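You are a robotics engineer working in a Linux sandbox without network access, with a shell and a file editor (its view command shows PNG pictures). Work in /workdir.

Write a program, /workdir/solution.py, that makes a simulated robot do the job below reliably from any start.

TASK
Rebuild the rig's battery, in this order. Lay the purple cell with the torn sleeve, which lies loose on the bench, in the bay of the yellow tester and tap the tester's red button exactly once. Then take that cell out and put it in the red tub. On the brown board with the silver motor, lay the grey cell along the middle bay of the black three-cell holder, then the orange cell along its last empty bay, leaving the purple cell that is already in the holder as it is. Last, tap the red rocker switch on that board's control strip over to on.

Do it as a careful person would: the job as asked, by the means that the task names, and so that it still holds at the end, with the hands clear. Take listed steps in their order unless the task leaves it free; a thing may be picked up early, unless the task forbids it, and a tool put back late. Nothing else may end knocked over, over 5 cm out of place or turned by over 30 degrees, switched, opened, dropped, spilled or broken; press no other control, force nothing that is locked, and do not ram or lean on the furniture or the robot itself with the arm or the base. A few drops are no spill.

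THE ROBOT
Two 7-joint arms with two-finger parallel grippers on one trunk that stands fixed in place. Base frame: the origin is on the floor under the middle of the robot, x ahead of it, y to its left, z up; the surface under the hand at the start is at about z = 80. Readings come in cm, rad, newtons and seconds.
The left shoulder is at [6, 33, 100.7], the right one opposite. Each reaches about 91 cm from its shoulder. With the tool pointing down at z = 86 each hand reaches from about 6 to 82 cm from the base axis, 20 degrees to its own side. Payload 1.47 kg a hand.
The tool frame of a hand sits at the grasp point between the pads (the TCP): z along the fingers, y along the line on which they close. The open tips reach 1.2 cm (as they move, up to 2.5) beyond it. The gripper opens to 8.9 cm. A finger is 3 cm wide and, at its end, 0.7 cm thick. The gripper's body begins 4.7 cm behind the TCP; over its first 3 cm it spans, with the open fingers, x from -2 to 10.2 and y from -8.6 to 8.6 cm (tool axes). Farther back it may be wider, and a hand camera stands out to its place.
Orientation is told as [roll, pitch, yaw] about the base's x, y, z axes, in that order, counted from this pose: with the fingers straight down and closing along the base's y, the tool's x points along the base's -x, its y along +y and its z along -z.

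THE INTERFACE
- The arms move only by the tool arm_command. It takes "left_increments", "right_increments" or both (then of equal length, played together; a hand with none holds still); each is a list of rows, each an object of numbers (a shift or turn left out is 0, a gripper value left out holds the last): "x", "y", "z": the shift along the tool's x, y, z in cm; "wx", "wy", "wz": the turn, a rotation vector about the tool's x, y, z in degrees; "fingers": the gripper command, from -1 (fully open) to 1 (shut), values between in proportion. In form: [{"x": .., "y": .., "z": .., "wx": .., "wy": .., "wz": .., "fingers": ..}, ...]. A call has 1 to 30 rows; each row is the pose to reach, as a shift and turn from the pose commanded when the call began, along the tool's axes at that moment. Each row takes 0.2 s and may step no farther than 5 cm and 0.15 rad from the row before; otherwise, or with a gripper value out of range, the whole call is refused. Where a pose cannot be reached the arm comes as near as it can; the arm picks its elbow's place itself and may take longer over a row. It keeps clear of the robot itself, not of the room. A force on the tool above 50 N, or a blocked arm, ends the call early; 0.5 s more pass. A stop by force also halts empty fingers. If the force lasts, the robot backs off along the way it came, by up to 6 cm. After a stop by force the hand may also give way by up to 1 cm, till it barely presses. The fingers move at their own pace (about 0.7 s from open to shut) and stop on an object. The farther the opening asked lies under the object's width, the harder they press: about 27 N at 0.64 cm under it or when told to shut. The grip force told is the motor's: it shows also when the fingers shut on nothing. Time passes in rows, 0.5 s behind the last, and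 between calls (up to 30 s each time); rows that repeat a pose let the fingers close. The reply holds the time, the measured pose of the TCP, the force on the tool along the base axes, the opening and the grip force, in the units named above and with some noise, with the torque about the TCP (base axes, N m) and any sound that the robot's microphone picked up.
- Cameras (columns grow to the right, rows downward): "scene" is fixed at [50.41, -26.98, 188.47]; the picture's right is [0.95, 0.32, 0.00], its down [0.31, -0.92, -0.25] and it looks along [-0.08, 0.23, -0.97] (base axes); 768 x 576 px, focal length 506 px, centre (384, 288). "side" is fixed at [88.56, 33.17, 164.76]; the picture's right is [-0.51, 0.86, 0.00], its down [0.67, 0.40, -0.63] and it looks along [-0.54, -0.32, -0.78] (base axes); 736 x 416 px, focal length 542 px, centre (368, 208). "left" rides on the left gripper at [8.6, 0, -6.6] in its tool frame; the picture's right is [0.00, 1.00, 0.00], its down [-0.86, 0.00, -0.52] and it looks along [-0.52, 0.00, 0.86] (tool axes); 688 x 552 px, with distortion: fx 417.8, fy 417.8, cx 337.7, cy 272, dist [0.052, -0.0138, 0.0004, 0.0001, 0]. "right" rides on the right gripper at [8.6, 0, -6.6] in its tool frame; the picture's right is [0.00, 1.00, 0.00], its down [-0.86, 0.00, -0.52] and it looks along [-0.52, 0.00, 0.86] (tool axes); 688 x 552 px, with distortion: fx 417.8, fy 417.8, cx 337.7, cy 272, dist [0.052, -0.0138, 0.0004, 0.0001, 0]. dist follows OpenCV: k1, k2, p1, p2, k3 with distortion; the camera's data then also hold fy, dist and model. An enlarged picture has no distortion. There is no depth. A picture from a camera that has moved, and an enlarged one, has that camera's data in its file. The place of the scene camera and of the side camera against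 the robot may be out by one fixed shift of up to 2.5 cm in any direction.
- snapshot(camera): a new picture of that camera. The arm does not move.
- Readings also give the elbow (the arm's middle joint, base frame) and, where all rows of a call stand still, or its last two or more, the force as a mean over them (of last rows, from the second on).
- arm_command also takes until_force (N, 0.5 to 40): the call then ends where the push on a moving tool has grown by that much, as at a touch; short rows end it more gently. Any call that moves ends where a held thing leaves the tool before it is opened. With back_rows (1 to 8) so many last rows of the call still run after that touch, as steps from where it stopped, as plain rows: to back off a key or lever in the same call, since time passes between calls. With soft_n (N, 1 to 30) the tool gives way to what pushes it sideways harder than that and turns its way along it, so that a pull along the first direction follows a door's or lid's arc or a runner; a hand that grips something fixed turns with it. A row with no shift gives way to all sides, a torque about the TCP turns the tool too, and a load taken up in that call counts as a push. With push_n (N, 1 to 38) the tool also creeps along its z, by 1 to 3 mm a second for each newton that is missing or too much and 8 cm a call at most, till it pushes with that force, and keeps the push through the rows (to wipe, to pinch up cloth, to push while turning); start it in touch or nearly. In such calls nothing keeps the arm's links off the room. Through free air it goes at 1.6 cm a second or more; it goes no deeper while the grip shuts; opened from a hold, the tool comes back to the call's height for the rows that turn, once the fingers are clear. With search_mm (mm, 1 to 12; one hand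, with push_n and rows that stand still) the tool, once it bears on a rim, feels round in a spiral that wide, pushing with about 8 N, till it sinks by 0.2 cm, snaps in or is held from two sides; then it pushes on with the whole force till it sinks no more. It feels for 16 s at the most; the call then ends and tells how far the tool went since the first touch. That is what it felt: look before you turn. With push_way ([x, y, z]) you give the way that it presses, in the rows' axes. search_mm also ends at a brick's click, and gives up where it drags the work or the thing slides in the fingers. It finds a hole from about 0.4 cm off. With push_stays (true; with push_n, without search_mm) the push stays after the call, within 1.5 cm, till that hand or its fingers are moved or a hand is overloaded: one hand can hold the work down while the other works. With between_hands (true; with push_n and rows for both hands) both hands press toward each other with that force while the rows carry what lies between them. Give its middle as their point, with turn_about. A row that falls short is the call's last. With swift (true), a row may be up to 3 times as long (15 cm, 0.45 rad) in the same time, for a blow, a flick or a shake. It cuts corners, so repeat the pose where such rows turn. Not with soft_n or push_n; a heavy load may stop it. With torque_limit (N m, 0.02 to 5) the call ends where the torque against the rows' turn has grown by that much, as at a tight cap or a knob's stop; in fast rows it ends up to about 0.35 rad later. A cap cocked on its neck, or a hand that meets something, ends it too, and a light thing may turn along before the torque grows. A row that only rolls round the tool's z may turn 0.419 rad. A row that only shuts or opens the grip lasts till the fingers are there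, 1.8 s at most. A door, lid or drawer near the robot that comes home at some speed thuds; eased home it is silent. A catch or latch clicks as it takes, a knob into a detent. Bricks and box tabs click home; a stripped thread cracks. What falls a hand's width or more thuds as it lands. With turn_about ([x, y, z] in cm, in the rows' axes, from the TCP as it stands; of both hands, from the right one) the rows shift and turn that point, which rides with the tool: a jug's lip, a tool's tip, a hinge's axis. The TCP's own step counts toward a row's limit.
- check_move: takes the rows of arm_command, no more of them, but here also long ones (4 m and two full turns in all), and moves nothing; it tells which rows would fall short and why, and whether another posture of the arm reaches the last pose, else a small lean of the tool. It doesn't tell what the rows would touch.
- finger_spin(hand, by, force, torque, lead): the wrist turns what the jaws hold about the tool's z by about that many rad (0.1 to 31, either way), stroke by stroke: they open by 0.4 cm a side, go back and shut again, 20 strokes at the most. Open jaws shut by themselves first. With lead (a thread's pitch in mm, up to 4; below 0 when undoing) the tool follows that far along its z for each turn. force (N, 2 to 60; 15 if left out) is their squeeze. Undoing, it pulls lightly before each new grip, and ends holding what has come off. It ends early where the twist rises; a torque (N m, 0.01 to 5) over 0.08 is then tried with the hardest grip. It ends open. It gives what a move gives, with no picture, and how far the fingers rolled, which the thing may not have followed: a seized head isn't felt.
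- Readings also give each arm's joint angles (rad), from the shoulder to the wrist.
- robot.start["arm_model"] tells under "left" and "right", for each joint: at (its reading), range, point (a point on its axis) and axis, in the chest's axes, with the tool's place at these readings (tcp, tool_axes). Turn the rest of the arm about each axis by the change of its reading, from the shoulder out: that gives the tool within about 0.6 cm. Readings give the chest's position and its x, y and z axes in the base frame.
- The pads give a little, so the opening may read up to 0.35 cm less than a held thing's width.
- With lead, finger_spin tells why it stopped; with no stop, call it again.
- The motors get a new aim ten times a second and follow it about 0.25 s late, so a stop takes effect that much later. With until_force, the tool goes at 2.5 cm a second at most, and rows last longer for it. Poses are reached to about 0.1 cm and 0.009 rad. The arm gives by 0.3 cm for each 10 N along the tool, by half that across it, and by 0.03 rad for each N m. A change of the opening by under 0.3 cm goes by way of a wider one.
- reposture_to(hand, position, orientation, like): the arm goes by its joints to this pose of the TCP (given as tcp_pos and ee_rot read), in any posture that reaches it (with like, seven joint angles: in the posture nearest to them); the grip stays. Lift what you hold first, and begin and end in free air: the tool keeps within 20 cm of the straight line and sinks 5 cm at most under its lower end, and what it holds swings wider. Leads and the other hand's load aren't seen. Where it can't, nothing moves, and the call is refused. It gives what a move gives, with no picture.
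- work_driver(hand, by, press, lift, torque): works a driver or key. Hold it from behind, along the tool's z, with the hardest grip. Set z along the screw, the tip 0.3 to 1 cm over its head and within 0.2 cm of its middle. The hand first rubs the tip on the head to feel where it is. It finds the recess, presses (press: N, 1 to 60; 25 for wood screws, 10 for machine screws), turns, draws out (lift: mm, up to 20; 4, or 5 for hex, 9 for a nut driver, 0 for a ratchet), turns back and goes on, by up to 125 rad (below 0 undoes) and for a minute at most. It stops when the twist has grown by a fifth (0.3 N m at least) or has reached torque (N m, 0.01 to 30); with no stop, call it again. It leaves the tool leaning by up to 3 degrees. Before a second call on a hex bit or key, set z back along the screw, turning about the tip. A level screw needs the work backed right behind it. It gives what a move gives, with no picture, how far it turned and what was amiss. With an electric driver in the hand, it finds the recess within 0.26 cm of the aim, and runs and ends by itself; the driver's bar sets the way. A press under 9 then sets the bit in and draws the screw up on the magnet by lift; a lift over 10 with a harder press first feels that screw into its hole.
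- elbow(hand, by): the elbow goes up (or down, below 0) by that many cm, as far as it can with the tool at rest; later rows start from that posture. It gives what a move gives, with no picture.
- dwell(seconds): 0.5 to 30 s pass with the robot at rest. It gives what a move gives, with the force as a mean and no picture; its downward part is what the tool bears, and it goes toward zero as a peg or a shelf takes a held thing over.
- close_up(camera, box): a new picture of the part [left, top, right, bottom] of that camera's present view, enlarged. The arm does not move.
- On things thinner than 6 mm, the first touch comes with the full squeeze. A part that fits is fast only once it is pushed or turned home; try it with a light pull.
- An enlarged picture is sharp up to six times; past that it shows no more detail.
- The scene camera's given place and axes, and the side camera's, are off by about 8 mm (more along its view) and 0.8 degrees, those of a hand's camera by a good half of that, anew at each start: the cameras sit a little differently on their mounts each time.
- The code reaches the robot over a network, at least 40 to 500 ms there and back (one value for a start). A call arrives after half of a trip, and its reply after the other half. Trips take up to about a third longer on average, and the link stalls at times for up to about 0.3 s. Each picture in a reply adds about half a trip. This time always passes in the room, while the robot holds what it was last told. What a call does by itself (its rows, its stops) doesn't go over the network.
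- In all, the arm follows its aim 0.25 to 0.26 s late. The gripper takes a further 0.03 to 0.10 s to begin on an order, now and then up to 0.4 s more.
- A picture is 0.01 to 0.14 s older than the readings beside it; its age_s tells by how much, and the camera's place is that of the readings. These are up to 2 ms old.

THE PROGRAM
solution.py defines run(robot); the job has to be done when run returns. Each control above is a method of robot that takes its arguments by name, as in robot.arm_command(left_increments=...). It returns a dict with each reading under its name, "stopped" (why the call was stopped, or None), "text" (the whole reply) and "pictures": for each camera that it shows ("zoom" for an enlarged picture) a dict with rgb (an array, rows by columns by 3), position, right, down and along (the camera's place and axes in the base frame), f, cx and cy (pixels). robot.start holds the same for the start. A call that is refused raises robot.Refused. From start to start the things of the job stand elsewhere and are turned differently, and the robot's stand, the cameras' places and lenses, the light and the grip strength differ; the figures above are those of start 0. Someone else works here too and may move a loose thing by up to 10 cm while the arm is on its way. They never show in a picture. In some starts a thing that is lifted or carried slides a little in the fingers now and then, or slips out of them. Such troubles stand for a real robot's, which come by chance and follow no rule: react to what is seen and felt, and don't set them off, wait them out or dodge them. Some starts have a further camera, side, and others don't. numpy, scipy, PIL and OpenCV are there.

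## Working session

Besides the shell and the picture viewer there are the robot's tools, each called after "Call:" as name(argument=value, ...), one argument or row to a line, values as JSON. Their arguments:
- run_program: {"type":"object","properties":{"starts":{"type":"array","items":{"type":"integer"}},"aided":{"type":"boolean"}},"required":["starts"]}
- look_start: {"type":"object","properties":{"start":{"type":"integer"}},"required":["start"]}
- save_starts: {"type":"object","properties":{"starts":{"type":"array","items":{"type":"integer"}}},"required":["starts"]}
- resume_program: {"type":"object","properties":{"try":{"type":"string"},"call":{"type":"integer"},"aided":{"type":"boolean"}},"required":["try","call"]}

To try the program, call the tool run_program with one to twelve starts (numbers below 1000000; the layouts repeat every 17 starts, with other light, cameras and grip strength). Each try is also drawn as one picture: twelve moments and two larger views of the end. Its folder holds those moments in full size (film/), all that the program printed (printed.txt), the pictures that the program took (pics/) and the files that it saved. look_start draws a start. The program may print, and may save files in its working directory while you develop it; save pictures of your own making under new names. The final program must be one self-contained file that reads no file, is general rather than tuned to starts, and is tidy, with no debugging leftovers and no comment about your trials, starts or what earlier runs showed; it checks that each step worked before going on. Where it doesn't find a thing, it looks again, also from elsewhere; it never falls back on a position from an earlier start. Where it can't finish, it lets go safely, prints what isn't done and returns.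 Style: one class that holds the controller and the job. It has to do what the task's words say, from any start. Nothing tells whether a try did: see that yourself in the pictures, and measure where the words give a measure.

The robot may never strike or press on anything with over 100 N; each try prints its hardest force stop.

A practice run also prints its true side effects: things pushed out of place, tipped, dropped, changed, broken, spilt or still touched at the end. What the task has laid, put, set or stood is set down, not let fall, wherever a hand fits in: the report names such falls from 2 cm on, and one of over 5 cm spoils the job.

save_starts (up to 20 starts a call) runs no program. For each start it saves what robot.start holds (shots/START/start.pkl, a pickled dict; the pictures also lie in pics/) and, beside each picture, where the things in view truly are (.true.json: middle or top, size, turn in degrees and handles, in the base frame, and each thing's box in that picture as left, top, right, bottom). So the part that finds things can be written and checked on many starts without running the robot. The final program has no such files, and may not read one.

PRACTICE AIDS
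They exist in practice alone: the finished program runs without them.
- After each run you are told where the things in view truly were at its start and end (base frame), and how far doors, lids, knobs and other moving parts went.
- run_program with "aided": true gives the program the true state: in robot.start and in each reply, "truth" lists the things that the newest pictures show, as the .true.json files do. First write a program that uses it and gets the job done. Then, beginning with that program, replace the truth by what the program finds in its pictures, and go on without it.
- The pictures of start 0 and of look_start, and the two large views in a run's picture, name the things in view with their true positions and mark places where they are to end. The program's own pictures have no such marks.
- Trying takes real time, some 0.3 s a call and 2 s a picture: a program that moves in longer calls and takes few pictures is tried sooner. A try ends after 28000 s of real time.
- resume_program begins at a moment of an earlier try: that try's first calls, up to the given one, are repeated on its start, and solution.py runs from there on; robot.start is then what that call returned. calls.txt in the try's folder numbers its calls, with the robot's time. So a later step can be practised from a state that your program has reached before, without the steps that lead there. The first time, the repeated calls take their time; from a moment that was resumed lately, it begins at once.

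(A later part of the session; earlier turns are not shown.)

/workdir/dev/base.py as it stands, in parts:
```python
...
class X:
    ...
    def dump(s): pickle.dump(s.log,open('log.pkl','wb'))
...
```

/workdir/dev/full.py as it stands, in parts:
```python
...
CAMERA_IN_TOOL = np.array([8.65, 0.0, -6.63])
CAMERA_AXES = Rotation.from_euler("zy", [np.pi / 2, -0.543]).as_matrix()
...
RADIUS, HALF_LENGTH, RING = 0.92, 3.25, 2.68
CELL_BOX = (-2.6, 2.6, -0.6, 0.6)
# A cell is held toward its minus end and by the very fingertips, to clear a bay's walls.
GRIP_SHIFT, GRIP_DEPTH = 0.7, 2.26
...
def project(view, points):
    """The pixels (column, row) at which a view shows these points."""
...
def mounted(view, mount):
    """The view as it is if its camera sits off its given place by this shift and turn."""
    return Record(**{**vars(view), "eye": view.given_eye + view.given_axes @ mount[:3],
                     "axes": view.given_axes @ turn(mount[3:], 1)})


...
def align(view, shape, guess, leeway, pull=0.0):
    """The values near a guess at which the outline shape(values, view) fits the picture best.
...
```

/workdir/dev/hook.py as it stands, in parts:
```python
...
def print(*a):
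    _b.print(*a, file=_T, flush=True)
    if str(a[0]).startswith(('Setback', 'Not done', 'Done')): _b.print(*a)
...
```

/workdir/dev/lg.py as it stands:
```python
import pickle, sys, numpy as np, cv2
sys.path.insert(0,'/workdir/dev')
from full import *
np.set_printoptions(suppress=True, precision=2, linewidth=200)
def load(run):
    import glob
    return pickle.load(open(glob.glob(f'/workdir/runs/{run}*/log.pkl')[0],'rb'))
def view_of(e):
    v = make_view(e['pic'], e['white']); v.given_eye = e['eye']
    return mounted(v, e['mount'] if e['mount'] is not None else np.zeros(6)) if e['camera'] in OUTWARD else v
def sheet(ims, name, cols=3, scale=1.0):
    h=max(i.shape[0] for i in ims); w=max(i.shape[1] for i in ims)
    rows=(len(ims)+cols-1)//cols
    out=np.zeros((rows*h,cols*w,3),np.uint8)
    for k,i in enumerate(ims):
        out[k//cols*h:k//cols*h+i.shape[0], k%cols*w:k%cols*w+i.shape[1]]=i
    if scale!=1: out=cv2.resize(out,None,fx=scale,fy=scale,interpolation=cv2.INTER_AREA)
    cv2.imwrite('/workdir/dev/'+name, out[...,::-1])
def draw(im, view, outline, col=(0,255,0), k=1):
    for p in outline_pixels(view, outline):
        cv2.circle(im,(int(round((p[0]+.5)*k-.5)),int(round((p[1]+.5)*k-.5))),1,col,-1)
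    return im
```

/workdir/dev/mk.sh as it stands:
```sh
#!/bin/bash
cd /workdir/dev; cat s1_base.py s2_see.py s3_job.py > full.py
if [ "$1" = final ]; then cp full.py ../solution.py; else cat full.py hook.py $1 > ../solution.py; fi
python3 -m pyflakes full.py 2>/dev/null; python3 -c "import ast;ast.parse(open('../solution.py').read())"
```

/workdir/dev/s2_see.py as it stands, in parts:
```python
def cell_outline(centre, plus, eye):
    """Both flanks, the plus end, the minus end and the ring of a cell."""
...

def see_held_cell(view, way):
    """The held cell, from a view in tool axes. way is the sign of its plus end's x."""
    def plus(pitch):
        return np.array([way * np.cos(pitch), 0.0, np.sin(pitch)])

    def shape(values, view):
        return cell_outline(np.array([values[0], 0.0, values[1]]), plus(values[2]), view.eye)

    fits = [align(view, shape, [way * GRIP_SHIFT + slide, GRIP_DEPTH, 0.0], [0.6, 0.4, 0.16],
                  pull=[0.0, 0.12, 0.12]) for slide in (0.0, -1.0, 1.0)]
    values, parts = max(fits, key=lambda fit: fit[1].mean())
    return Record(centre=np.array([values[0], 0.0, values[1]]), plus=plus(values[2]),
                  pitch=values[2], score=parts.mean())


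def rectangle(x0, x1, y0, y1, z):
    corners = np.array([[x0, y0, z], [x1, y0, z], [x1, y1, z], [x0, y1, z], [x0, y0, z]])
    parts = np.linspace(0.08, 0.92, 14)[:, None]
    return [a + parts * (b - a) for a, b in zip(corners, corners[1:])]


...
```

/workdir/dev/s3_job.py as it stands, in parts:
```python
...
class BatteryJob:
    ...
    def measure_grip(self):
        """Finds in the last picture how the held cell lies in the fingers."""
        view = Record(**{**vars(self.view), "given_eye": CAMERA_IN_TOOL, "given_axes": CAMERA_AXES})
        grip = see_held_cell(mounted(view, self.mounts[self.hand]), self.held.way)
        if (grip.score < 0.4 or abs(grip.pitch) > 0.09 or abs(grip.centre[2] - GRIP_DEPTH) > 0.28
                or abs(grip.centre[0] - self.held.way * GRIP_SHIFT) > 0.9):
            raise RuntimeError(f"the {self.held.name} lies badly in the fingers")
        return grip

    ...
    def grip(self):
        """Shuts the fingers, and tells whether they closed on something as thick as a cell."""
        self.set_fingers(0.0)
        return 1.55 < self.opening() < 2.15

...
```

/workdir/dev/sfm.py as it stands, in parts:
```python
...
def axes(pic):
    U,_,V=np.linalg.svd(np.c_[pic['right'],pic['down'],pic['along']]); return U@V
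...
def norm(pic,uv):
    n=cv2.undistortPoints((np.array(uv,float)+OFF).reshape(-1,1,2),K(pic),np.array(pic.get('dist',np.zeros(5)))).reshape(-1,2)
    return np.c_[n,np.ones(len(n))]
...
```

View /workdir/dev/v.png

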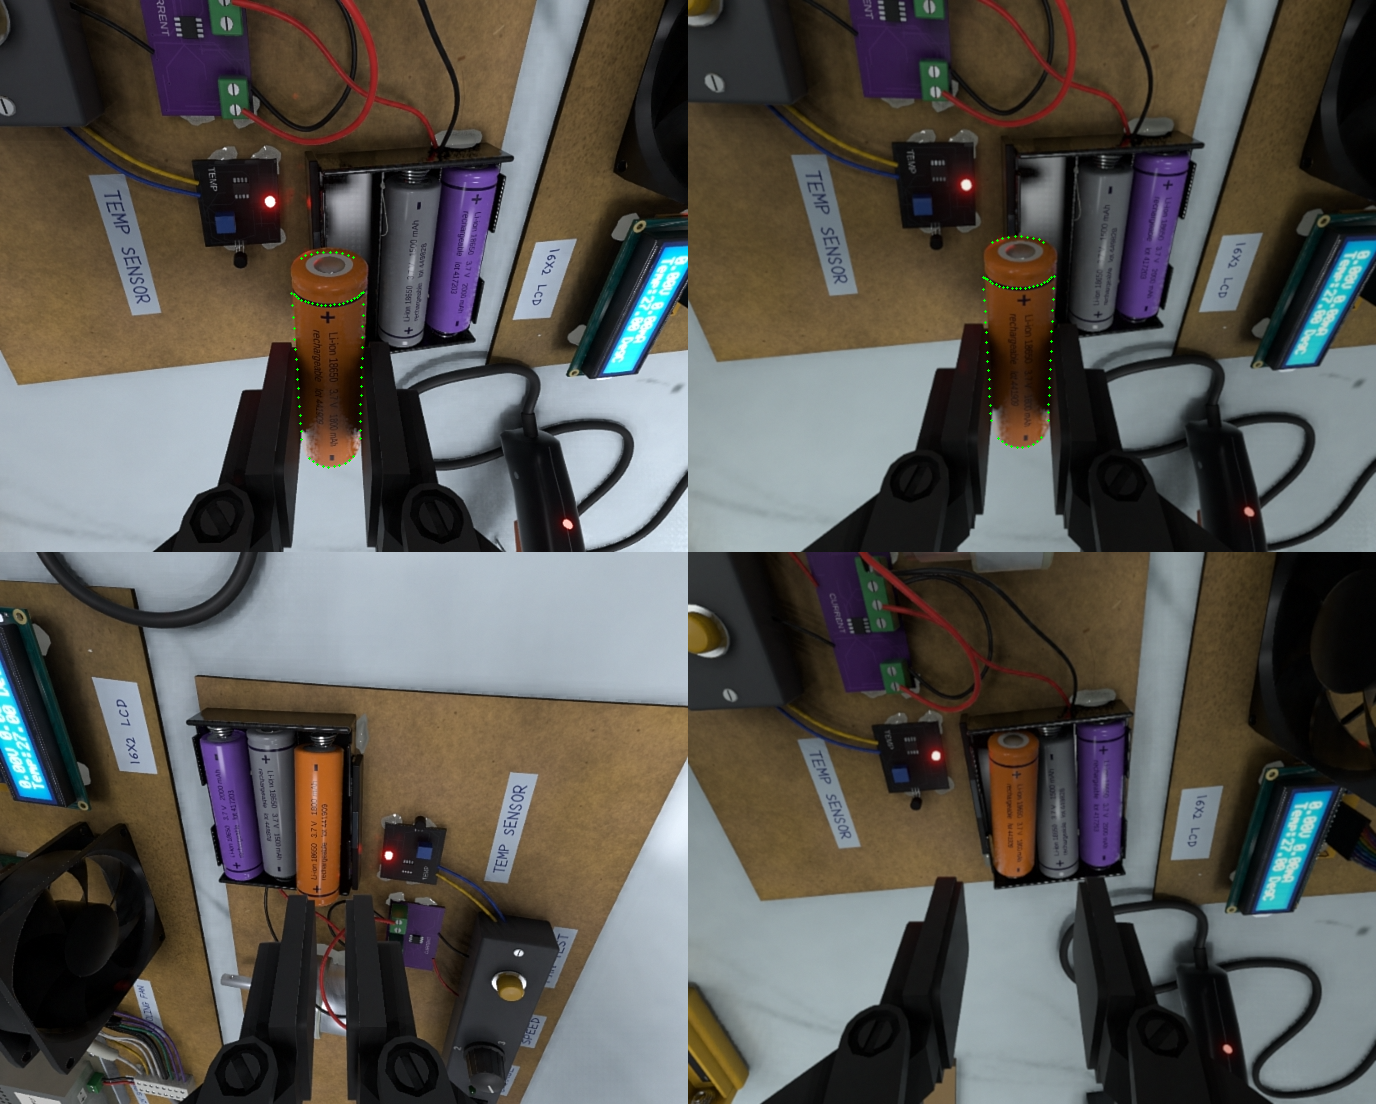

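```bash
cd /workdir/dev; cat > h16.py <<'EOF'
from lg import *
import glob, re, full
data=[]
for d in sorted(glob.glob('/workdir/runs/02[0-9]_*')+glob.glob('/workdir/runs/03*')+glob.glob('/workdir/runs/01[5-9]_*')):
    try: L=pickle.load(open(d+'/log.pkl','rb'))
    except Exception: continue
    for l in open(d+'/trace.txt'):
        m=re.match(r'\[\d+s #(\d+) .\] measure_grip',l)
        if not m: continue
        e=L[int(m[1])-1]
        if not e.get('held') or e['mount'] is None: continue
        name,way=e['held']; p,ax=e['pose']; tr=None
        for t in e['truth'].values():
            if 'lithium' in t['name'] and 'centre' in t and np.linalg.norm(np.array(t['centre'])-p)<3.6:
                tr=(np.array(t['centre'])-p)@ax
        e.pop('truth'); data.append((d.split('/')[-1],e,tr))
pickle.dump(data,open('held_views.pkl','wb')); print(len(data), sum(t is not None for _,_,t in data))
T=np.array([t*[e['held'][1],1,1] for _,e,t in data if t is not None]); print(T.mean(0),T.std(0),T.min(0),T.max(0))
EOF
python3 h16.py
cat > h17.py <<'EOF'
from lg import *
data=pickle.load(open('held_views.pkl','rb'))
def fit(view, way, pull):
    def plus(pitch): return np.array([way * np.cos(pitch), 0.0, np.sin(pitch)])
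    def shape(values, view): return cell_outline(np.array([values[0], 0.0, values[1]]), plus(values[2]), view.eye)
    values,parts=align(view, shape, [way * GRIP_SHIFT, GRIP_DEPTH, 0.0], [0.6, 0.4, 0.16], pull=pull)
    return values,parts
res={}
for name,e,tr in data:
    v=view_of(e); way=e['held'][1]
    t=mounted(Record(**{**vars(v),'given_eye':CAMERA_IN_TOOL,'given_axes':CAMERA_AXES}),e['mount'])
    line=f"{name} {e['held']} {tr}"; bad=False
    for pull in ((0,.12,.12),(0,.4,.4),(0,1,1),(0,3,3)):
        val,parts=fit(t,way,pull)
        ref=tr if tr is not None else np.array([way*0.7,0,2.26])
        err=np.array([(val[0]-ref[0])*way,val[1]-ref[2],val[1]-ref[2]+3.25*val[2],np.degrees(val[2]),parts.mean()])
        res.setdefault((pull,tr is not None,way),[]).append(err); line+=f' | {err}'
        bad|=abs(err[:3]).max()>0.19
    if bad: print(line)
for key in sorted(res):
    a=np.array(res[key]); print(key,len(a),'mean',a.mean(0),'sd',a.std(0),'max',abs(a).max(0)[:4])
EOF
timeout 560 python3 h17.py
```

```text
Traceback (most recent call last):
  File "/workdir/dev/h16.py", line 7, in <module>
    for l in open(d+'/trace.txt'):
             ~~~~^^^^^^^^^^^^^^^^
FileNotFoundError: [Errno 2] No such file or directory: '/workdir/runs/015_start0/trace.txt'
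Traceback (most recent call last):
  File "/workdir/dev/h17.py", line 2, in <module>
    data=pickle.load(open('held_views.pkl','rb'))
                     ~~~~^^^^^^^^^^^^^^^^^^^^^^^
FileNotFoundError: [Errno 2] No such file or directory: 'held_views.pkl'
```

```bash
cd /workdir/dev; sed -i "s/    try: L=pickle.load(open(d+'\/log.pkl','rb'))/    try: open(d+'\/trace.txt'); L=pickle.load(open(d+'\/log.pkl','rb'))/" h16.py; python3 h16.py && timeout 560 python3 h17.py
```

```text
191 103
[0.71 0.01 2.24] [0.1  0.04 0.09] [ 0.24 -0.08  1.93] [1.03 0.08 2.4 ]
019_start3 ('grey cell', -1) [-0.86  0.    2.32] | [-0.16 -0.   -0.08 -1.31  0.55] | [-0.17 -0.03 -0.08 -0.77  0.54] | [-0.2  -0.06 -0.1  -0.65  0.54] | [-0.2  -0.06 -0.08 -0.33  0.53]
020_start11 ('purple cell', 1) [0.66 0.02 2.13] | [ 0.04 -0.01  0.03  0.65  0.61] | [-0.09  0.1   0.18  1.31  0.57] | [-0.09  0.12  0.19  1.31  0.57] | [-0.01  0.13  0.11 -0.33  0.52]
020_start7 ('orange cell', -1) [-0.76  0.03  1.93] | [ 0.13  0.23  0.08 -2.62  0.57] | [ 0.35  0.29  0.24 -0.89  0.55] | [ 0.36  0.3   0.25 -0.79  0.55] | [ 0.39  0.31  0.28 -0.65  0.53]
020_start9 ('purple cell', 1) [ 0.8  -0.03  2.2 ] | [-0.25  0.13  0.28  2.62  0.45] | [-0.04  0.05 -0.02 -1.2   0.4 ] | [-0.06  0.06  0.01 -0.83  0.4 ] | [-0.07  0.06  0.03 -0.46  0.39]
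021_start14 ('purple cell', -1) [-0.76 -0.02  2.07] | [ 0.17  0.19  0.15 -0.72  0.49] | [ 0.18  0.19  0.16 -0.65  0.49] | [ 0.18  0.18  0.16 -0.46  0.49] | [ 0.18  0.19  0.18 -0.2   0.48]
021_start5 ('purple cell', -1) [-0.64 -0.05  2.31] | [-0.03 -0.1  -0.21 -1.96  0.51] | [ 0.16 -0.05 -0.05  0.    0.49] | [ 0.16 -0.05 -0.05  0.    0.49] | [ 0.16 -0.05 -0.05  0.    0.49]
022_start1003 ('purple cell', -1) None | [-0.19  0.06  0.09  0.65  0.52] | [-0.21  0.03  0.08  0.98  0.52] | [-0.23  0.02  0.06  0.65  0.52] | [-0.25  0.01  0.04  0.46  0.5 ]
022_start3113 ('orange cell', 1) None | [-0.21 -0.14  0.1   4.26  0.54] | [-0.08 -0.04 -0.06 -0.34  0.44] | [-0.12 -0.01 -0.01  0.    0.44] | [-0.13  0.    0.    0.    0.44]
022_start40168 ('orange cell', -1) None | [ 0.04 -0.03 -0.1  -1.31  0.58] | [ 0.04 -0.03 -0.1  -1.31  0.58] | [0.21 0.01 0.03 0.33 0.56] | [0.19 0.   0.02 0.33 0.55]
022_start824388 ('grey cell', 1) None | [0.24 0.1  0.38 4.91 0.54] | [0.28 0.04 0.28 4.26 0.52] | [0.48 0.   0.02 0.39 0.35] | [0.48 0.01 0.01 0.13 0.35]
022_start824388 ('orange cell', -1) None | [-0.03 -0.13 -0.14 -0.21  0.57] | [ 0.05 -0.05 -0.1  -0.94  0.56] | [ 0.06 -0.03 -0.09 -0.93  0.56] | [0.21 0.   0.01 0.2  0.52]
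026_start5 ('grey cell', 1) [ 0.73 -0.    2.32] | [ 0.13 -0.24 -0.23  0.13  0.6 ] | [ 0.08 -0.06 -0.15 -1.57  0.54] | [ 0.08 -0.06 -0.13 -1.31  0.53] | [ 0.05 -0.06 -0.09 -0.39  0.5 ]
026_start5 ('orange cell', -1) [-0.24  0.05  1.95] | [ 0.76  0.24  0.22 -0.33  0.41] | [ 0.8   0.28  0.24 -0.65  0.41] | [ 0.83  0.29  0.27 -0.38  0.4 ] | [ 0.86  0.3   0.29 -0.2   0.39]
026_start9 ('torn cell', 1) [0.73 0.03 2.  ] | [-0.14  0.09  0.18  1.64  0.57] | [-0.11  0.23  0.15 -1.31  0.52] | [-0.13  0.25  0.19 -0.98  0.51] | [-0.18  0.26  0.24 -0.25  0.48]
026_start9 ('grey cell', -1) [-0.46 -0.04  2.03] | [ 0.11  0.11 -0.04 -2.62  0.5 ] | [ 0.3   0.19  0.11 -1.45  0.46] | [ 0.31  0.2   0.13 -1.13  0.45] | [ 0.4   0.22  0.2  -0.33  0.41]
026_start9 ('orange cell', 1) [ 0.88 -0.04  2.03] | [-0.28  0.19  0.29  1.7   0.56] | [-0.29  0.21  0.3   1.64  0.55] | [-0.28  0.21  0.3   1.44  0.54] | [-0.27  0.22  0.27  0.93  0.5 ]
027_start1 ('orange cell', -1) [-0.39  0.    1.98] | [ 0.29  0.15 -0.04 -3.27  0.55] | [ 0.31  0.25  0.21 -0.79  0.53] | [ 0.32  0.26  0.21 -0.79  0.53] | [ 0.33  0.27  0.24 -0.39  0.51]
027_start7 ('orange cell', -1) [-0.74  0.05  2.06] | [ 0.13  0.11  0.04 -1.31  0.59] | [ 0.17  0.15  0.06 -1.64  0.58] | [0.34 0.19 0.19 0.05 0.56] | [0.35 0.2  0.2  0.   0.56]
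028_start14 ('grey cell', 1) [ 1.03 -0.01  1.99] | [-0.1   0.24 -0.02 -4.58  0.58] | [-0.39  0.29  0.32  0.39  0.52] | [-0.38  0.28  0.3   0.33  0.51] | [-0.37  0.27  0.28  0.17  0.51]
028_start14 ('orange cell', -1) [-0.63  0.08  2.03] | [ 0.15  0.2   0.09 -1.96  0.63] | [ 0.15  0.2   0.11 -1.64  0.63] | [0.32 0.23 0.23 0.   0.6 ] | [0.32 0.23 0.23 0.   0.6 ]
028_start4 ('torn cell', 1) [0.76 0.02 2.21] | [-0.1   0.13  0.23  1.64  0.58] | [0.03 0.02 0.06 0.65 0.56] | [0.02 0.03 0.07 0.65 0.56] | [0.02 0.04 0.07 0.46 0.55]
030_start10096 ('torn cell', 1) None | [-0.04  0.13  0.2   1.31  0.52] | [0.02 0.06 0.09 0.65 0.5 ] | [0.05 0.02 0.06 0.58 0.49] | [ 0.1  -0.    0.    0.12  0.48]
030_start7039 ('orange cell', -1) None | [-0.13  0.09  0.09  0.    0.59] | [-0.17  0.03  0.07  0.65  0.58] | [-0.17  0.03  0.07  0.65  0.58] | [-0.19  0.01  0.03  0.33  0.58]
031_start25508 ('orange cell', -1) None | [-0.13 -0.11 -0.23 -1.96  0.58] | [ 0.09 -0.03 -0.05 -0.33  0.54] | [ 0.11 -0.01 -0.03 -0.33  0.54] | [ 0.12 -0.01 -0.03 -0.33  0.54]
031_start26529 ('orange cell', 1) None | [-0.19  0.23  0.34  1.96  0.57] | [ 0.07 -0.01 -0.01  0.1   0.53] | [ 0.07 -0.01 -0.01  0.1   0.53] | [0.06 0.   0.   0.   0.53]
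((0, 0.12, 0.12), False, -1) 31 mean [-0.02  0.01 -0.03 -0.7   0.57] sd [0.08 0.05 0.07 0.7  0.04] max [0.19 0.13 0.23 1.96]
((0, 0.12, 0.12), False, 1) 57 mean [ 0.03 -0.02 -0.01  0.21  0.59] sd [0.07 0.07 0.09 1.19 0.03] max [0.24 0.23 0.38 4.91]
((0, 0.12, 0.12), True, -1) 32 mean [ 0.    0.04 -0.02 -1.15  0.57] sd [0.17 0.09 0.08 0.78 0.05] max [0.76 0.24 0.22 3.27]
((0, 0.12, 0.12), True, 1) 71 mean [ 0.03 -0.05 -0.03  0.26  0.59] sd [0.08 0.08 0.1  0.92 0.04] max [0.28 0.24 0.29 4.58]
((0, 0.4, 0.4), False, -1) 31 mean [-0.03  0.   -0.03 -0.46  0.56] sd [0.08 0.02 0.05 0.58 0.04] max [0.21 0.05 0.1  1.31]
((0, 0.4, 0.4), False, 1) 57 mean [ 0.03 -0.02 -0.01  0.18  0.58] sd [0.06 0.03 0.05 0.87 0.04] max [0.28 0.07 0.28 4.26]
((0, 0.4, 0.4), True, -1) 32 mean [ 0.02  0.04  0.   -0.71  0.56] sd [0.2  0.1  0.09 0.51 0.06] max [0.8  0.29 0.24 1.64]
((0, 0.4, 0.4), True, 1) 71 mean [ 0.01 -0.02 -0.01  0.23  0.58] sd [0.08 0.08 0.09 0.74 0.04] max [0.39 0.29 0.32 1.69]
((0, 1, 1), False, -1) 31 mean [-0.02 -0.   -0.02 -0.26  0.56] sd [0.1  0.01 0.04 0.51 0.04] max [0.23 0.03 0.09 1.11]
((0, 1, 1), False, 1) 57 mean [ 0.03 -0.01 -0.    0.08  0.58] sd [0.08 0.01 0.03 0.56 0.05] max [0.48 0.04 0.08 1.31]
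((0, 1, 1), True, -1) 32 mean [ 0.03  0.04  0.02 -0.44  0.56] sd [0.22 0.11 0.11 0.39 0.05] max [0.83 0.3  0.27 1.13]
((0, 1, 1), True, 1) 71 mean [ 0.   -0.01  0.    0.21  0.58] sd [0.08 0.08 0.08 0.62 0.04] max [0.38 0.28 0.3  1.44]
((0, 3, 3), False, -1) 31 mean [-0.01 -0.   -0.01 -0.11  0.55] sd [0.1  0.01 0.03 0.34 0.04] max [0.25 0.02 0.05 0.65]
((0, 3, 3), False, 1) 57 mean [ 0.03 -0.   -0.    0.02  0.57] sd [0.08 0.01 0.02 0.31 0.05] max [0.48 0.01 0.04 0.65]
((0, 3, 3), True, -1) 32 mean [ 0.05  0.05  0.04 -0.18  0.55] sd [0.22 0.11 0.11 0.29 0.06] max [0.86 0.31 0.29 0.71]
((0, 3, 3), True, 1) 71 mean [ 0.   -0.    0.01  0.14  0.56] sd [0.08 0.08 0.08 0.35 0.05] max [0.37 0.27 0.28 0.93]
```

```bash
cd /workdir/dev; cat > h18.py <<'EOF'
from lg import *
data=pickle.load(open('held_views.pkl','rb'))
want=[('031_start26529','orange cell'),('022_start3113','orange cell'),('022_start824388','grey cell'),('020_start9','purple cell'),('031_start25508','orange cell'),('021_start5','purple cell'),('030_start7039','grey cell'),('030_start5001','grey cell')]
ims=[]
for w in want:
    name,e,tr=[d for d in data if d[0]==w[0] and d[1]['held'][0]==w[1]][0]
    v=view_of(e); way=e['held'][1]
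    t=mounted(Record(**{**vars(v),'given_eye':CAMERA_IN_TOOL,'given_axes':CAMERA_AXES}),e['mount'])
    g=see_held_cell(t,way)
    im=cv2.resize(e['pic']['rgb'],None,fx=3,fy=3,interpolation=cv2.INTER_CUBIC)
    draw(im,t,cell_outline(g.centre,g.plus,t.eye),k=3)
    a=np.linspace(0,2*np.pi,24)[:,None]; up=np.cross(g.plus,[0,1,0])
    draw(im,t,[(g.centre+way*g.plus*3.25+0.6*(np.cos(a)*up+np.sin(a)*np.array([0,1,0])),'e')],(255,0,0),k=3)
    p=project(t,g.centre)*3
    ims.append(im[int(p[1]-440):int(p[1]+320),int(p[0]-170):int(p[0]+170)])
sheet(ims,'v.png',cols=4)
EOF
python3 h18.py
```

```text
(no output)
```

View /workdir/dev/v.png

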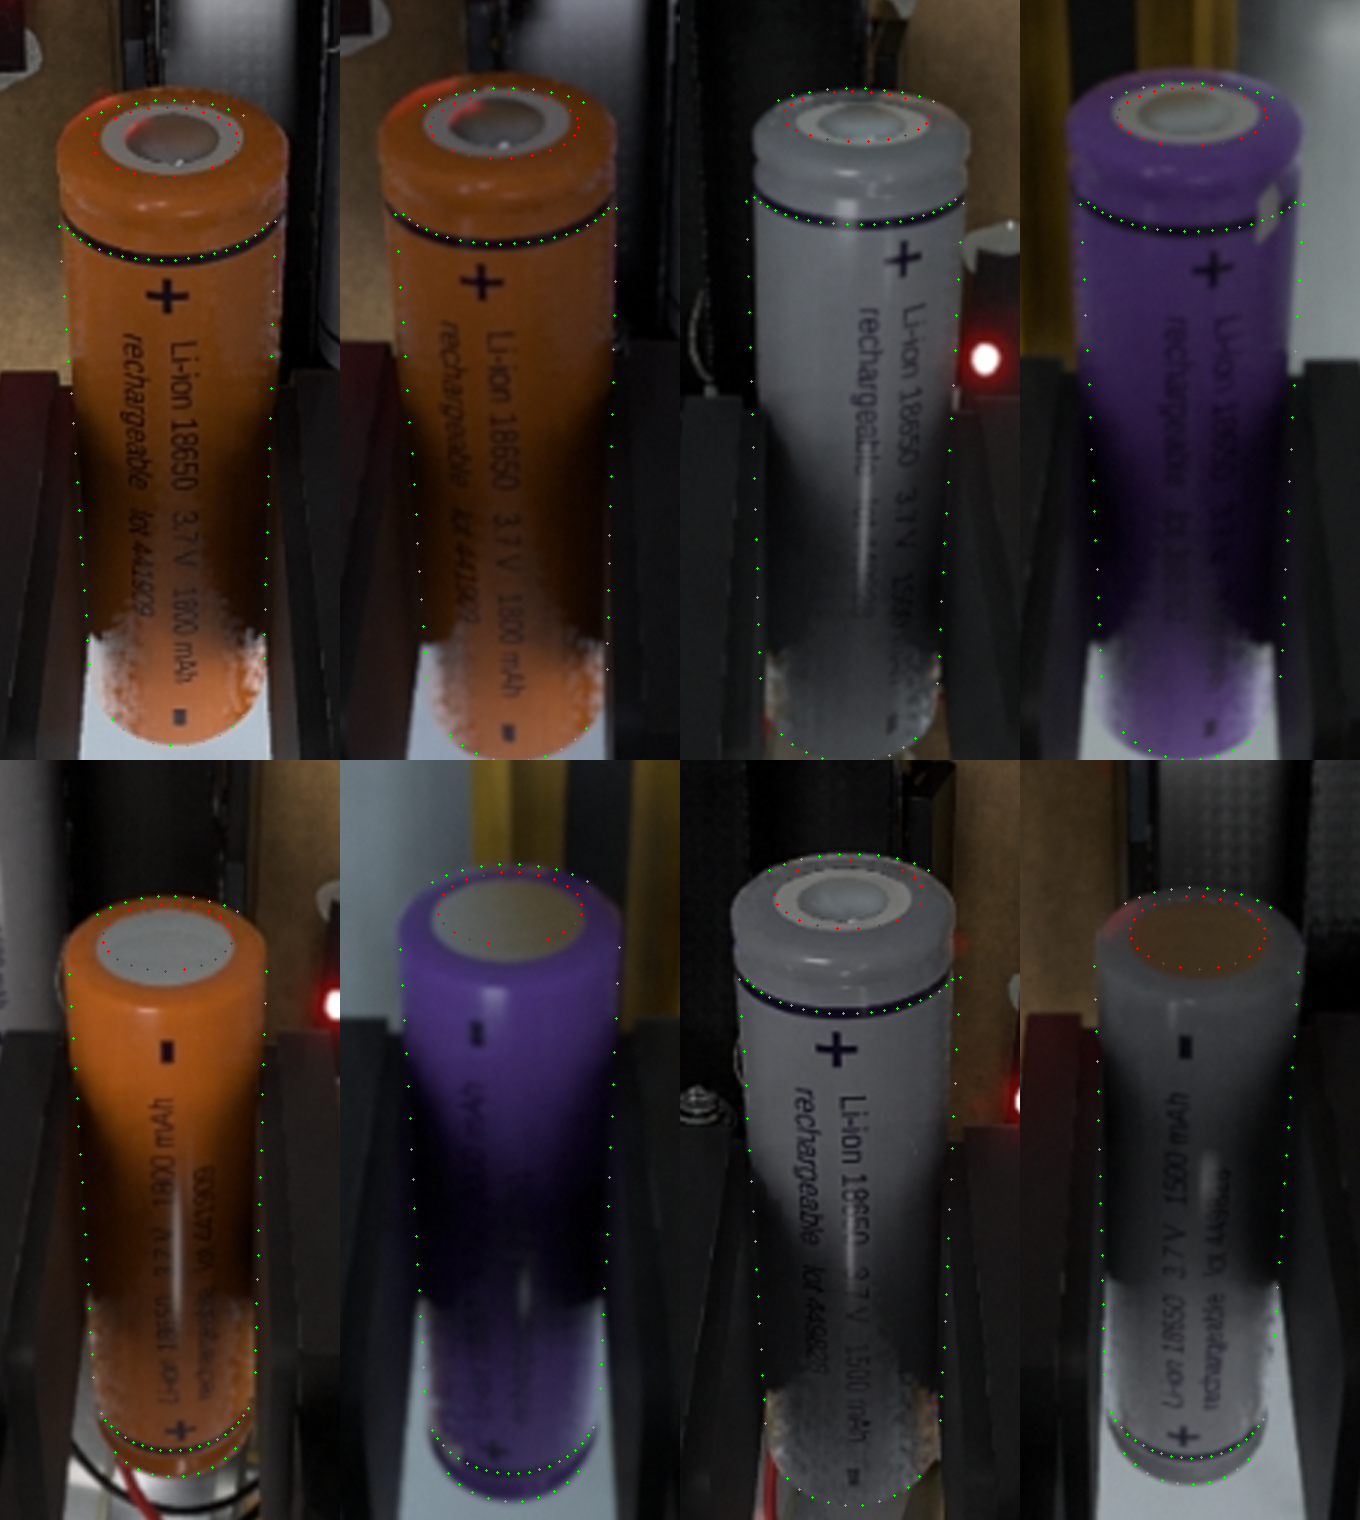

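```bash
cd /workdir/dev; cat > h19.py <<'EOF'
from lg import *
data=pickle.load(open('held_views.pkl','rb'))
a=np.linspace(0,2*np.pi,24,endpoint=False)[:,None]
out={1:[],-1:[]}
for name,e,tr in data[::2]:
    v=view_of(e); way=e['held'][1]
    t=mounted(Record(**{**vars(v),'given_eye':CAMERA_IN_TOOL,'given_axes':CAMERA_AXES}),e['mount'])
    g=see_held_cell(t,way)
    if abs(g.pitch)>0.025: continue
    up=np.cross(g.plus,[0,1,0])
    def shape(x,view): return [(g.centre+way*g.plus*x[0]+[0,x[2],0]+x[1]*(np.cos(a)*up+np.sin(a)*np.array([0,1,0])),'edge')]
    x,p=align(t,shape,[3.2,0.6,0],[0.2,0.07,0.1]); out[way].append([*x,p[0]])
for w in out:
    A=np.array(out[w]); print(w,len(A),np.median(A,0).round(3),A.std(0).round(3))
EOF
python3 h19.py
```

```text
1 58 [ 3.2   0.56 -0.01  0.66] [0.01 0.01 0.03 0.04]
-1 19 [3.17 0.63 0.01 0.7 ] [0.02 0.01 0.03 0.07]
```

```bash
cd /workdir/dev; cat > h20.py <<'EOF'
from lg import *
data=pickle.load(open('held_views.pkl','rb'))
a=np.linspace(0,2*np.pi,24,endpoint=False)[:,None]
def fit(view, way, pull, mode):
    def plus(pitch): return np.array([way * np.cos(pitch), 0.0, np.sin(pitch)])
    def shape(values, view):
        centre, axis = np.array([values[0], values[3] if len(values)>3 else 0.0, values[1]]), plus(values[2])
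        o=cell_outline(centre, axis, view.eye)
        if mode:
            al,r={1:(3.2,0.56),-1:(3.17,0.63)}[way]
            o.append((centre+way*al*axis+r*(np.cos(a)*np.cross(axis,[0,1,0])+np.sin(a)*np.array([0,1,0])),'edge'))
        return o
    n=4 if mode==2 else 3
    return align(view, shape, [way * GRIP_SHIFT, GRIP_DEPTH, 0.0,0.0][:n], [0.6, 0.4, 0.16,0.08][:n], pull=[*pull,0.01][:n])
res={}
for name,e,tr in data:
    v=view_of(e); way=e['held'][1]
    t=mounted(Record(**{**vars(v),'given_eye':CAMERA_IN_TOOL,'given_axes':CAMERA_AXES}),e['mount'])
    line=f"{name} {e['held']} {tr}"; bad=False
    for mode,pull in ((0,(0,.12,.12)),(1,(0,.12,.12)),(1,(0,.05,.12)),(2,(0,.12,.12))):
        val,parts=fit(t,way,pull,mode)
        ref=tr if tr is not None else np.array([way*0.7,0,2.26])
        err=np.array([(val[0]-ref[0])*way,val[1]-ref[2],val[1]-ref[2]+3.25*val[2],np.degrees(val[2]),parts.mean()])
        res.setdefault((mode,pull,tr is not None,way),[]).append(err); line+=f' | {err}'
        bad|=abs(err[:3]).max()>0.2
    if bad: print(line)
for key in sorted(res):
    A=np.array(res[key]); print(key,len(A),'mean',A.mean(0),'sd',A.std(0),'max',abs(A).max(0)[:4],'min score',A[:,4].min().round(2))
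EOF
timeout 570 python3 h20.py
```

```text
019_start2 ('purple cell', 1) [ 0.68 -0.02  2.24] | [ 0.02 -0.13 -0.16 -0.65  0.57] | [ 0.01 -0.12 -0.16 -0.71  0.56] | [ 0.06 -0.17 -0.22 -0.92  0.57] | [ 0.02 -0.11 -0.14 -0.57  0.62]
020_start7 ('orange cell', -1) [-0.76  0.03  1.93] | [ 0.13  0.23  0.08 -2.62  0.57] | [ 0.04  0.11  0.06 -0.98  0.59] | [ 0.    0.07  0.03 -0.65  0.6 ] | [ 0.05  0.13  0.06 -1.15  0.59]
020_start9 ('purple cell', 1) [ 0.8  -0.03  2.2 ] | [-0.25  0.13  0.28  2.62  0.45] | [-0.06  0.07  0.01 -1.06  0.42] | [ 0.03 -0.17 -0.15  0.33  0.47] | [-0.01 -0.11 -0.08  0.57  0.57]
021_start5 ('purple cell', -1) [-0.64 -0.05  2.31] | [-0.03 -0.1  -0.21 -1.96  0.51] | [-0.03 -0.12 -0.2  -1.28  0.51] | [-0.09 -0.2  -0.24 -0.79  0.51] | [-0.06 -0.15 -0.21 -1.15  0.51]
021_start5 ('grey cell', 1) [0.69 0.03 2.29] | [ 0.05 -0.05 -0.17 -2.1   0.57] | [ 0.03 -0.04 -0.15 -1.96  0.56] | [ 0.07 -0.21 -0.23 -0.33  0.58] | [ 0.03 -0.04 -0.14 -1.83  0.56]
022_start3113 ('purple cell', 1) None | [ 0.05 -0.18 -0.15  0.52  0.6 ] | [ 0.04 -0.17 -0.13  0.65  0.6 ] | [ 0.09 -0.23 -0.21  0.33  0.62] | [ 0.02 -0.15 -0.11  0.8   0.64]
022_start3113 ('orange cell', 1) None | [-0.21 -0.14  0.1   4.26  0.54] | [ 0.02 -0.15 -0.19 -0.73  0.49] | [ 0.11 -0.44 -0.33  1.96  0.61] | [-0.03 -0.08 -0.12 -0.76  0.54]
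022_start824388 ('grey cell', 1) None | [0.24 0.1  0.38 4.91 0.54] | [0.22 0.1  0.39 5.13 0.52] | [0.21 0.11 0.39 4.91 0.52] | [0.21 0.12 0.41 5.04 0.6 ]
026_start5 ('grey cell', 1) [ 0.73 -0.    2.32] | [ 0.13 -0.24 -0.23  0.13  0.6 ] | [ 0.1  -0.2  -0.18  0.33  0.58] | [ 0.14 -0.26 -0.26  0.    0.59] | [ 0.11 -0.22 -0.2   0.28  0.59]
026_start5 ('orange cell', -1) [-0.24  0.05  1.95] | [ 0.76  0.24  0.22 -0.33  0.41] | [ 0.67  0.22  0.15 -1.31  0.37] | [ 0.63  0.18  0.12 -1.03  0.37] | [ 0.72  0.26  0.16 -1.72  0.37]
026_start9 ('torn cell', 1) [0.73 0.03 2.  ] | [-0.14  0.09  0.18  1.64  0.57] | [-0.09  0.06  0.13  1.31  0.58] | [-0.05 -0.    0.06  0.98  0.59] | [-0.14  0.11  0.2   1.72  0.6 ]
026_start9 ('orange cell', 1) [ 0.88 -0.04  2.03] | [-0.28  0.19  0.29  1.7   0.56] | [-0.05 -0.02  0.    0.33  0.61] | [-0.01 -0.07 -0.07 -0.    0.62] | [-0.09  0.04  0.07  0.48  0.62]
027_start1 ('orange cell', -1) [-0.39  0.    1.98] | [ 0.29  0.15 -0.04 -3.27  0.55] | [ 0.05  0.12  0.04 -1.31  0.59] | [ 0.01  0.08  0.02 -0.98  0.59] | [ 0.09  0.15  0.05 -1.72  0.62]
028_start14 ('grey cell', 1) [ 1.03 -0.01  1.99] | [-0.1   0.24 -0.02 -4.58  0.58] | [-0.09  0.16 -0.02 -3.17  0.55] | [-0.08  0.13 -0.06 -3.27  0.56] | [-0.1   0.15 -0.   -2.77  0.59]
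028_start14 ('orange cell', -1) [-0.63  0.08  2.03] | [ 0.15  0.2   0.09 -1.96  0.63] | [ 0.11  0.15  0.09 -0.98  0.64] | [ 0.08  0.12  0.07 -0.92  0.64] | [ 0.1   0.14  0.09 -0.92  0.64]
028_start4 ('torn cell', 1) [0.76 0.02 2.21] | [-0.1   0.13  0.23  1.64  0.58] | [0.03 0.02 0.06 0.65 0.57] | [0.03 0.02 0.06 0.65 0.57] | [0.04 0.   0.04 0.57 0.62]
030_start10096 ('torn cell', 1) None | [-0.04  0.13  0.2   1.31  0.52] | [0.02 0.07 0.13 0.98 0.49] | [-0.02  0.11  0.19  1.31  0.5 ] | [ 0.12 -0.02 -0.01  0.23  0.62]
031_start25508 ('grey cell', 1) None | [ 0.14 -0.08 -0.15 -1.18  0.57] | [ 0.13 -0.09 -0.12 -0.65  0.57] | [ 0.17 -0.24 -0.21  0.65  0.62] | [ 0.07  0.   -0.03 -0.57  0.6 ]
031_start25508 ('orange cell', -1) None | [-0.13 -0.11 -0.23 -1.96  0.58] | [-0.15 -0.16 -0.23 -1.31  0.6 ] | [-0.17 -0.19 -0.24 -0.98  0.6 ] | [-0.11 -0.12 -0.21 -1.72  0.61]
031_start26529 ('orange cell', 1) None | [-0.19  0.23  0.34  1.96  0.57] | [ 0.09 -0.03 -0.03  0.    0.54] | [ 0.09 -0.03 -0.03  0.    0.54] | [ 0.11 -0.05 -0.05  0.    0.66]
(0, (0, 0.12, 0.12), False, -1) 31 mean [-0.02  0.01 -0.03 -0.7   0.57] sd [0.08 0.05 0.07 0.7  0.04] max [0.19 0.13 0.23 1.96] min score 0.48
(0, (0, 0.12, 0.12), False, 1) 57 mean [ 0.03 -0.02 -0.01  0.21  0.59] sd [0.07 0.07 0.09 1.19 0.03] max [0.24 0.23 0.38 4.91] min score 0.52
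(0, (0, 0.12, 0.12), True, -1) 32 mean [ 0.    0.04 -0.02 -1.15  0.57] sd [0.17 0.09 0.08 0.78 0.05] max [0.76 0.24 0.22 3.27] min score 0.41
(0, (0, 0.12, 0.12), True, 1) 71 mean [ 0.03 -0.05 -0.03  0.26  0.59] sd [0.08 0.08 0.1  0.92 0.04] max [0.28 0.24 0.29 4.58] min score 0.45
(1, (0, 0.05, 0.12), False, -1) 31 mean [-0.04  0.   -0.04 -0.8   0.58] sd [0.08 0.08 0.08 0.51 0.04] max [0.17 0.19 0.24 1.96] min score 0.49
(1, (0, 0.05, 0.12), False, 1) 57 mean [ 0.05 -0.06 -0.04  0.34  0.6 ] sd [0.06 0.09 0.1  0.79 0.03] max [0.21 0.44 0.39 4.91] min score 0.5
(1, (0, 0.05, 0.12), True, -1) 32 mean [-0.04  0.01 -0.04 -0.84  0.58] sd [0.13 0.07 0.07 0.4  0.06] max [0.63 0.2  0.24 1.64] min score 0.37
(1, (0, 0.05, 0.12), True, 1) 71 mean [ 0.05 -0.07 -0.06  0.25  0.6 ] sd [0.04 0.06 0.07 0.6  0.04] max [0.14 0.26 0.26 3.27] min score 0.47
(1, (0, 0.12, 0.12), False, -1) 31 mean [-0.04  0.   -0.04 -0.76  0.58] sd [0.07 0.06 0.07 0.48 0.04] max [0.16 0.16 0.23 1.96] min score 0.48
(1, (0, 0.12, 0.12), False, 1) 57 mean [ 0.04 -0.03 -0.02  0.21  0.59] sd [0.05 0.06 0.08 0.9  0.04] max [0.22 0.17 0.39 5.13] min score 0.49
(1, (0, 0.12, 0.12), True, -1) 32 mean [-0.03  0.02 -0.03 -0.91  0.58] sd [0.14 0.07 0.06 0.43 0.06] max [0.67 0.22 0.2  1.83] min score 0.37
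(1, (0, 0.12, 0.12), True, 1) 71 mean [ 0.04 -0.05 -0.04  0.23  0.59] sd [0.05 0.06 0.07 0.68 0.04] max [0.14 0.2  0.18 3.17] min score 0.42
(2, (0, 0.12, 0.12), False, -1) 31 mean [-0.03  0.01 -0.04 -0.83  0.59] sd [0.07 0.06 0.07 0.41 0.03] max [0.19 0.12 0.21 1.72] min score 0.53
(2, (0, 0.12, 0.12), False, 1) 57 mean [ 0.04 -0.03 -0.02  0.26  0.62] sd [0.05 0.05 0.07 0.85 0.03] max [0.21 0.15 0.41 5.04] min score 0.54
(2, (0, 0.12, 0.12), True, -1) 32 mean [-0.02  0.03 -0.02 -1.    0.59] sd [0.15 0.07 0.07 0.45 0.06] max [0.72 0.26 0.21 2.29] min score 0.37
(2, (0, 0.12, 0.12), True, 1) 71 mean [ 0.03 -0.05 -0.04  0.22  0.62] sd [0.05 0.07 0.07 0.72 0.02] max [0.15 0.22 0.2  2.77] min score 0.56
```

```bash
cd /workdir/dev
python3 - <<'EOF'
def sub(path, old, new):
    s = open(path).read()
    assert s.count(old) == 1, (path, old, s.count(old))
    open(path, 'w').write(s.replace(old, new))
s = open('s2_see.py').read()
a = s.index('def see_held_cell('); b = s.index('def rectangle(')
s = s[:a] + '''def see_held_cell(view, way):
    """The held cell, from a view in tool axes. way is the sign of its plus end's x."""
    around, across = np.linspace(0, 2 * np.pi, 24, endpoint=False)[:, None], np.array([0, 1.0, 0])

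    def plus(pitch):
        return np.array([way * np.cos(pitch), 0.0, np.sin(pitch)])

    def shape(values, view):
        centre, axis = values[:3], plus(values[3])
        circle = np.cos(around) * np.cross(axis, across) + np.sin(around) * across
        cap = centre + way * CAP * axis + CAP_RADII[way] * circle
        return cell_outline(centre, axis, view.eye) + [(cap, "edge")]

    fits = [align(view, shape, [way * GRIP_SHIFT + slide, 0.0, GRIP_DEPTH, 0.0],
                  [0.6, 0.08, 0.4, 0.16], pull=[0.0, 0.01, 0.12, 0.12]) for slide in (0, -0.8, 0.8)]
    values, parts = max(fits, key=lambda fit: fit[1].mean())
    return Record(centre=values[:3], plus=plus(values[3]), pitch=values[3], score=parts.mean())


''' + s[b:]
open('s2_see.py', 'w').write(s)
sub('s1_base.py', '''CELL_BOX =''', '''# The bare caps lie this far from the middle; their radii are at the plus and the minus end.
CAP, CAP_RADII = 3.19, {1: 0.56, -1: 0.63}
CELL_BOX =''')
sub('s3_job.py', 'if (grip.score < 0.4 or', 'if (grip.score < 0.43 or')
EOF
./mk.sh; awk 'length>100{print FILENAME": "FNR": "length}' full.py
cat > h21.py <<'EOF'
from lg import *
data=pickle.load(open('held_views.pkl','rb'))
res={}
for name,e,tr in data:
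    v=view_of(e); way=e['held'][1]
    t=mounted(Record(**{**vars(v),'given_eye':CAMERA_IN_TOOL,'given_axes':CAMERA_AXES}),e['mount'])
    g=see_held_cell(t,way)
    ref=tr if tr is not None else np.array([way*0.7,0,2.26])
    err=np.array([*((g.centre-ref)*[way,1,1]),g.centre[2]-ref[2]+3.25*g.pitch,np.degrees(g.pitch),g.score])
    res.setdefault((tr is not None,way),[]).append(err)
    if abs(err[:4]).max()>0.2 or g.score<0.52: print(name,e['held'],tr,err)
for key in sorted(res):
    A=np.array(res[key]); print(key,len(A),'mean',A.mean(0),'sd',A.std(0),'max',abs(A).max(0)[:5],'min score',A[:,5].min().round(2))
EOF
timeout 570 python3 h21.py
```

```text
020_start11 ('grey cell', 1) [0.65 0.07 2.09] [-0.03 -0.1   0.22  0.12 -1.72  0.62]
021_start14 ('purple cell', -1) [-0.76 -0.02  2.07] [-0.05  0.03  0.07  0.   -1.15  0.51]
021_start5 ('purple cell', -1) [-0.64 -0.05  2.31] [-0.02  0.05 -0.13 -0.2  -1.15  0.51]
022_start824388 ('grey cell', 1) None [0.23 0.05 0.09 0.38 5.04 0.6 ]
026_start5 ('torn cell', -1) [-0.62  0.02  2.26] [-0.04 -0.   -0.07 -0.14 -1.15  0.52]
026_start5 ('grey cell', 1) [ 0.73 -0.    2.32] [ 0.12 -0.02 -0.23 -0.22  0.23  0.6 ]
026_start5 ('orange cell', -1) [-0.24  0.05  1.95] [-0.01 -0.07  0.18  0.   -3.09  0.46]
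026_start9 ('torn cell', 1) [0.73 0.03 2.  ] [-0.09 -0.01  0.21  0.14 -1.15  0.57]
(False, -1) 31 mean [-0.03  0.01  0.01 -0.03 -0.68  0.59] sd [0.08 0.02 0.06 0.07 0.44 0.03] max [0.17 0.05 0.1  0.2  1.72] min score 0.53
(False, 1) 57 mean [ 0.06 -0.   -0.05 -0.03  0.26  0.62] sd [0.05 0.03 0.06 0.08 0.84 0.03] max [0.23 0.06 0.18 0.38 5.04] min score 0.55
(True, -1) 32 mean [-0.04 -0.    0.03 -0.03 -0.92  0.59] sd [0.07 0.04 0.06 0.06 0.56 0.05] max [0.19 0.09 0.18 0.2  3.09] min score 0.46
(True, 1) 71 mean [ 0.04 -0.01 -0.06 -0.05  0.19  0.62] sd [0.05 0.04 0.08 0.07 0.7  0.02] max [0.15 0.1  0.23 0.22 2.86] min score 0.57
```

```bash
cd /workdir/dev; ./mk.sh final; cmp full.py ../solution.py; grep -n "open(\|pickle\|truth\|print(" ../solution.py; wc -l ../solution.py; python3 -c "
import random; random.seed(5)
out=[]
for k in (9,2,4,8,0,13,5,11,15,1,7,12):
    n=random.randrange(3000,58000)*17+k; out.append(n)
print(out)"
```

```text
1168:                print(f"Setback: {trouble}")
1186:                print("Not done: " + "; ".join(name for name, _ in steps[index:]))
1189:        print("Done.")
1193 ../solution.py
[744983, 335582, 877425, 450440, 936921, 820246, 875318, 777438, 641527, 83301, 569762, 915513]
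```

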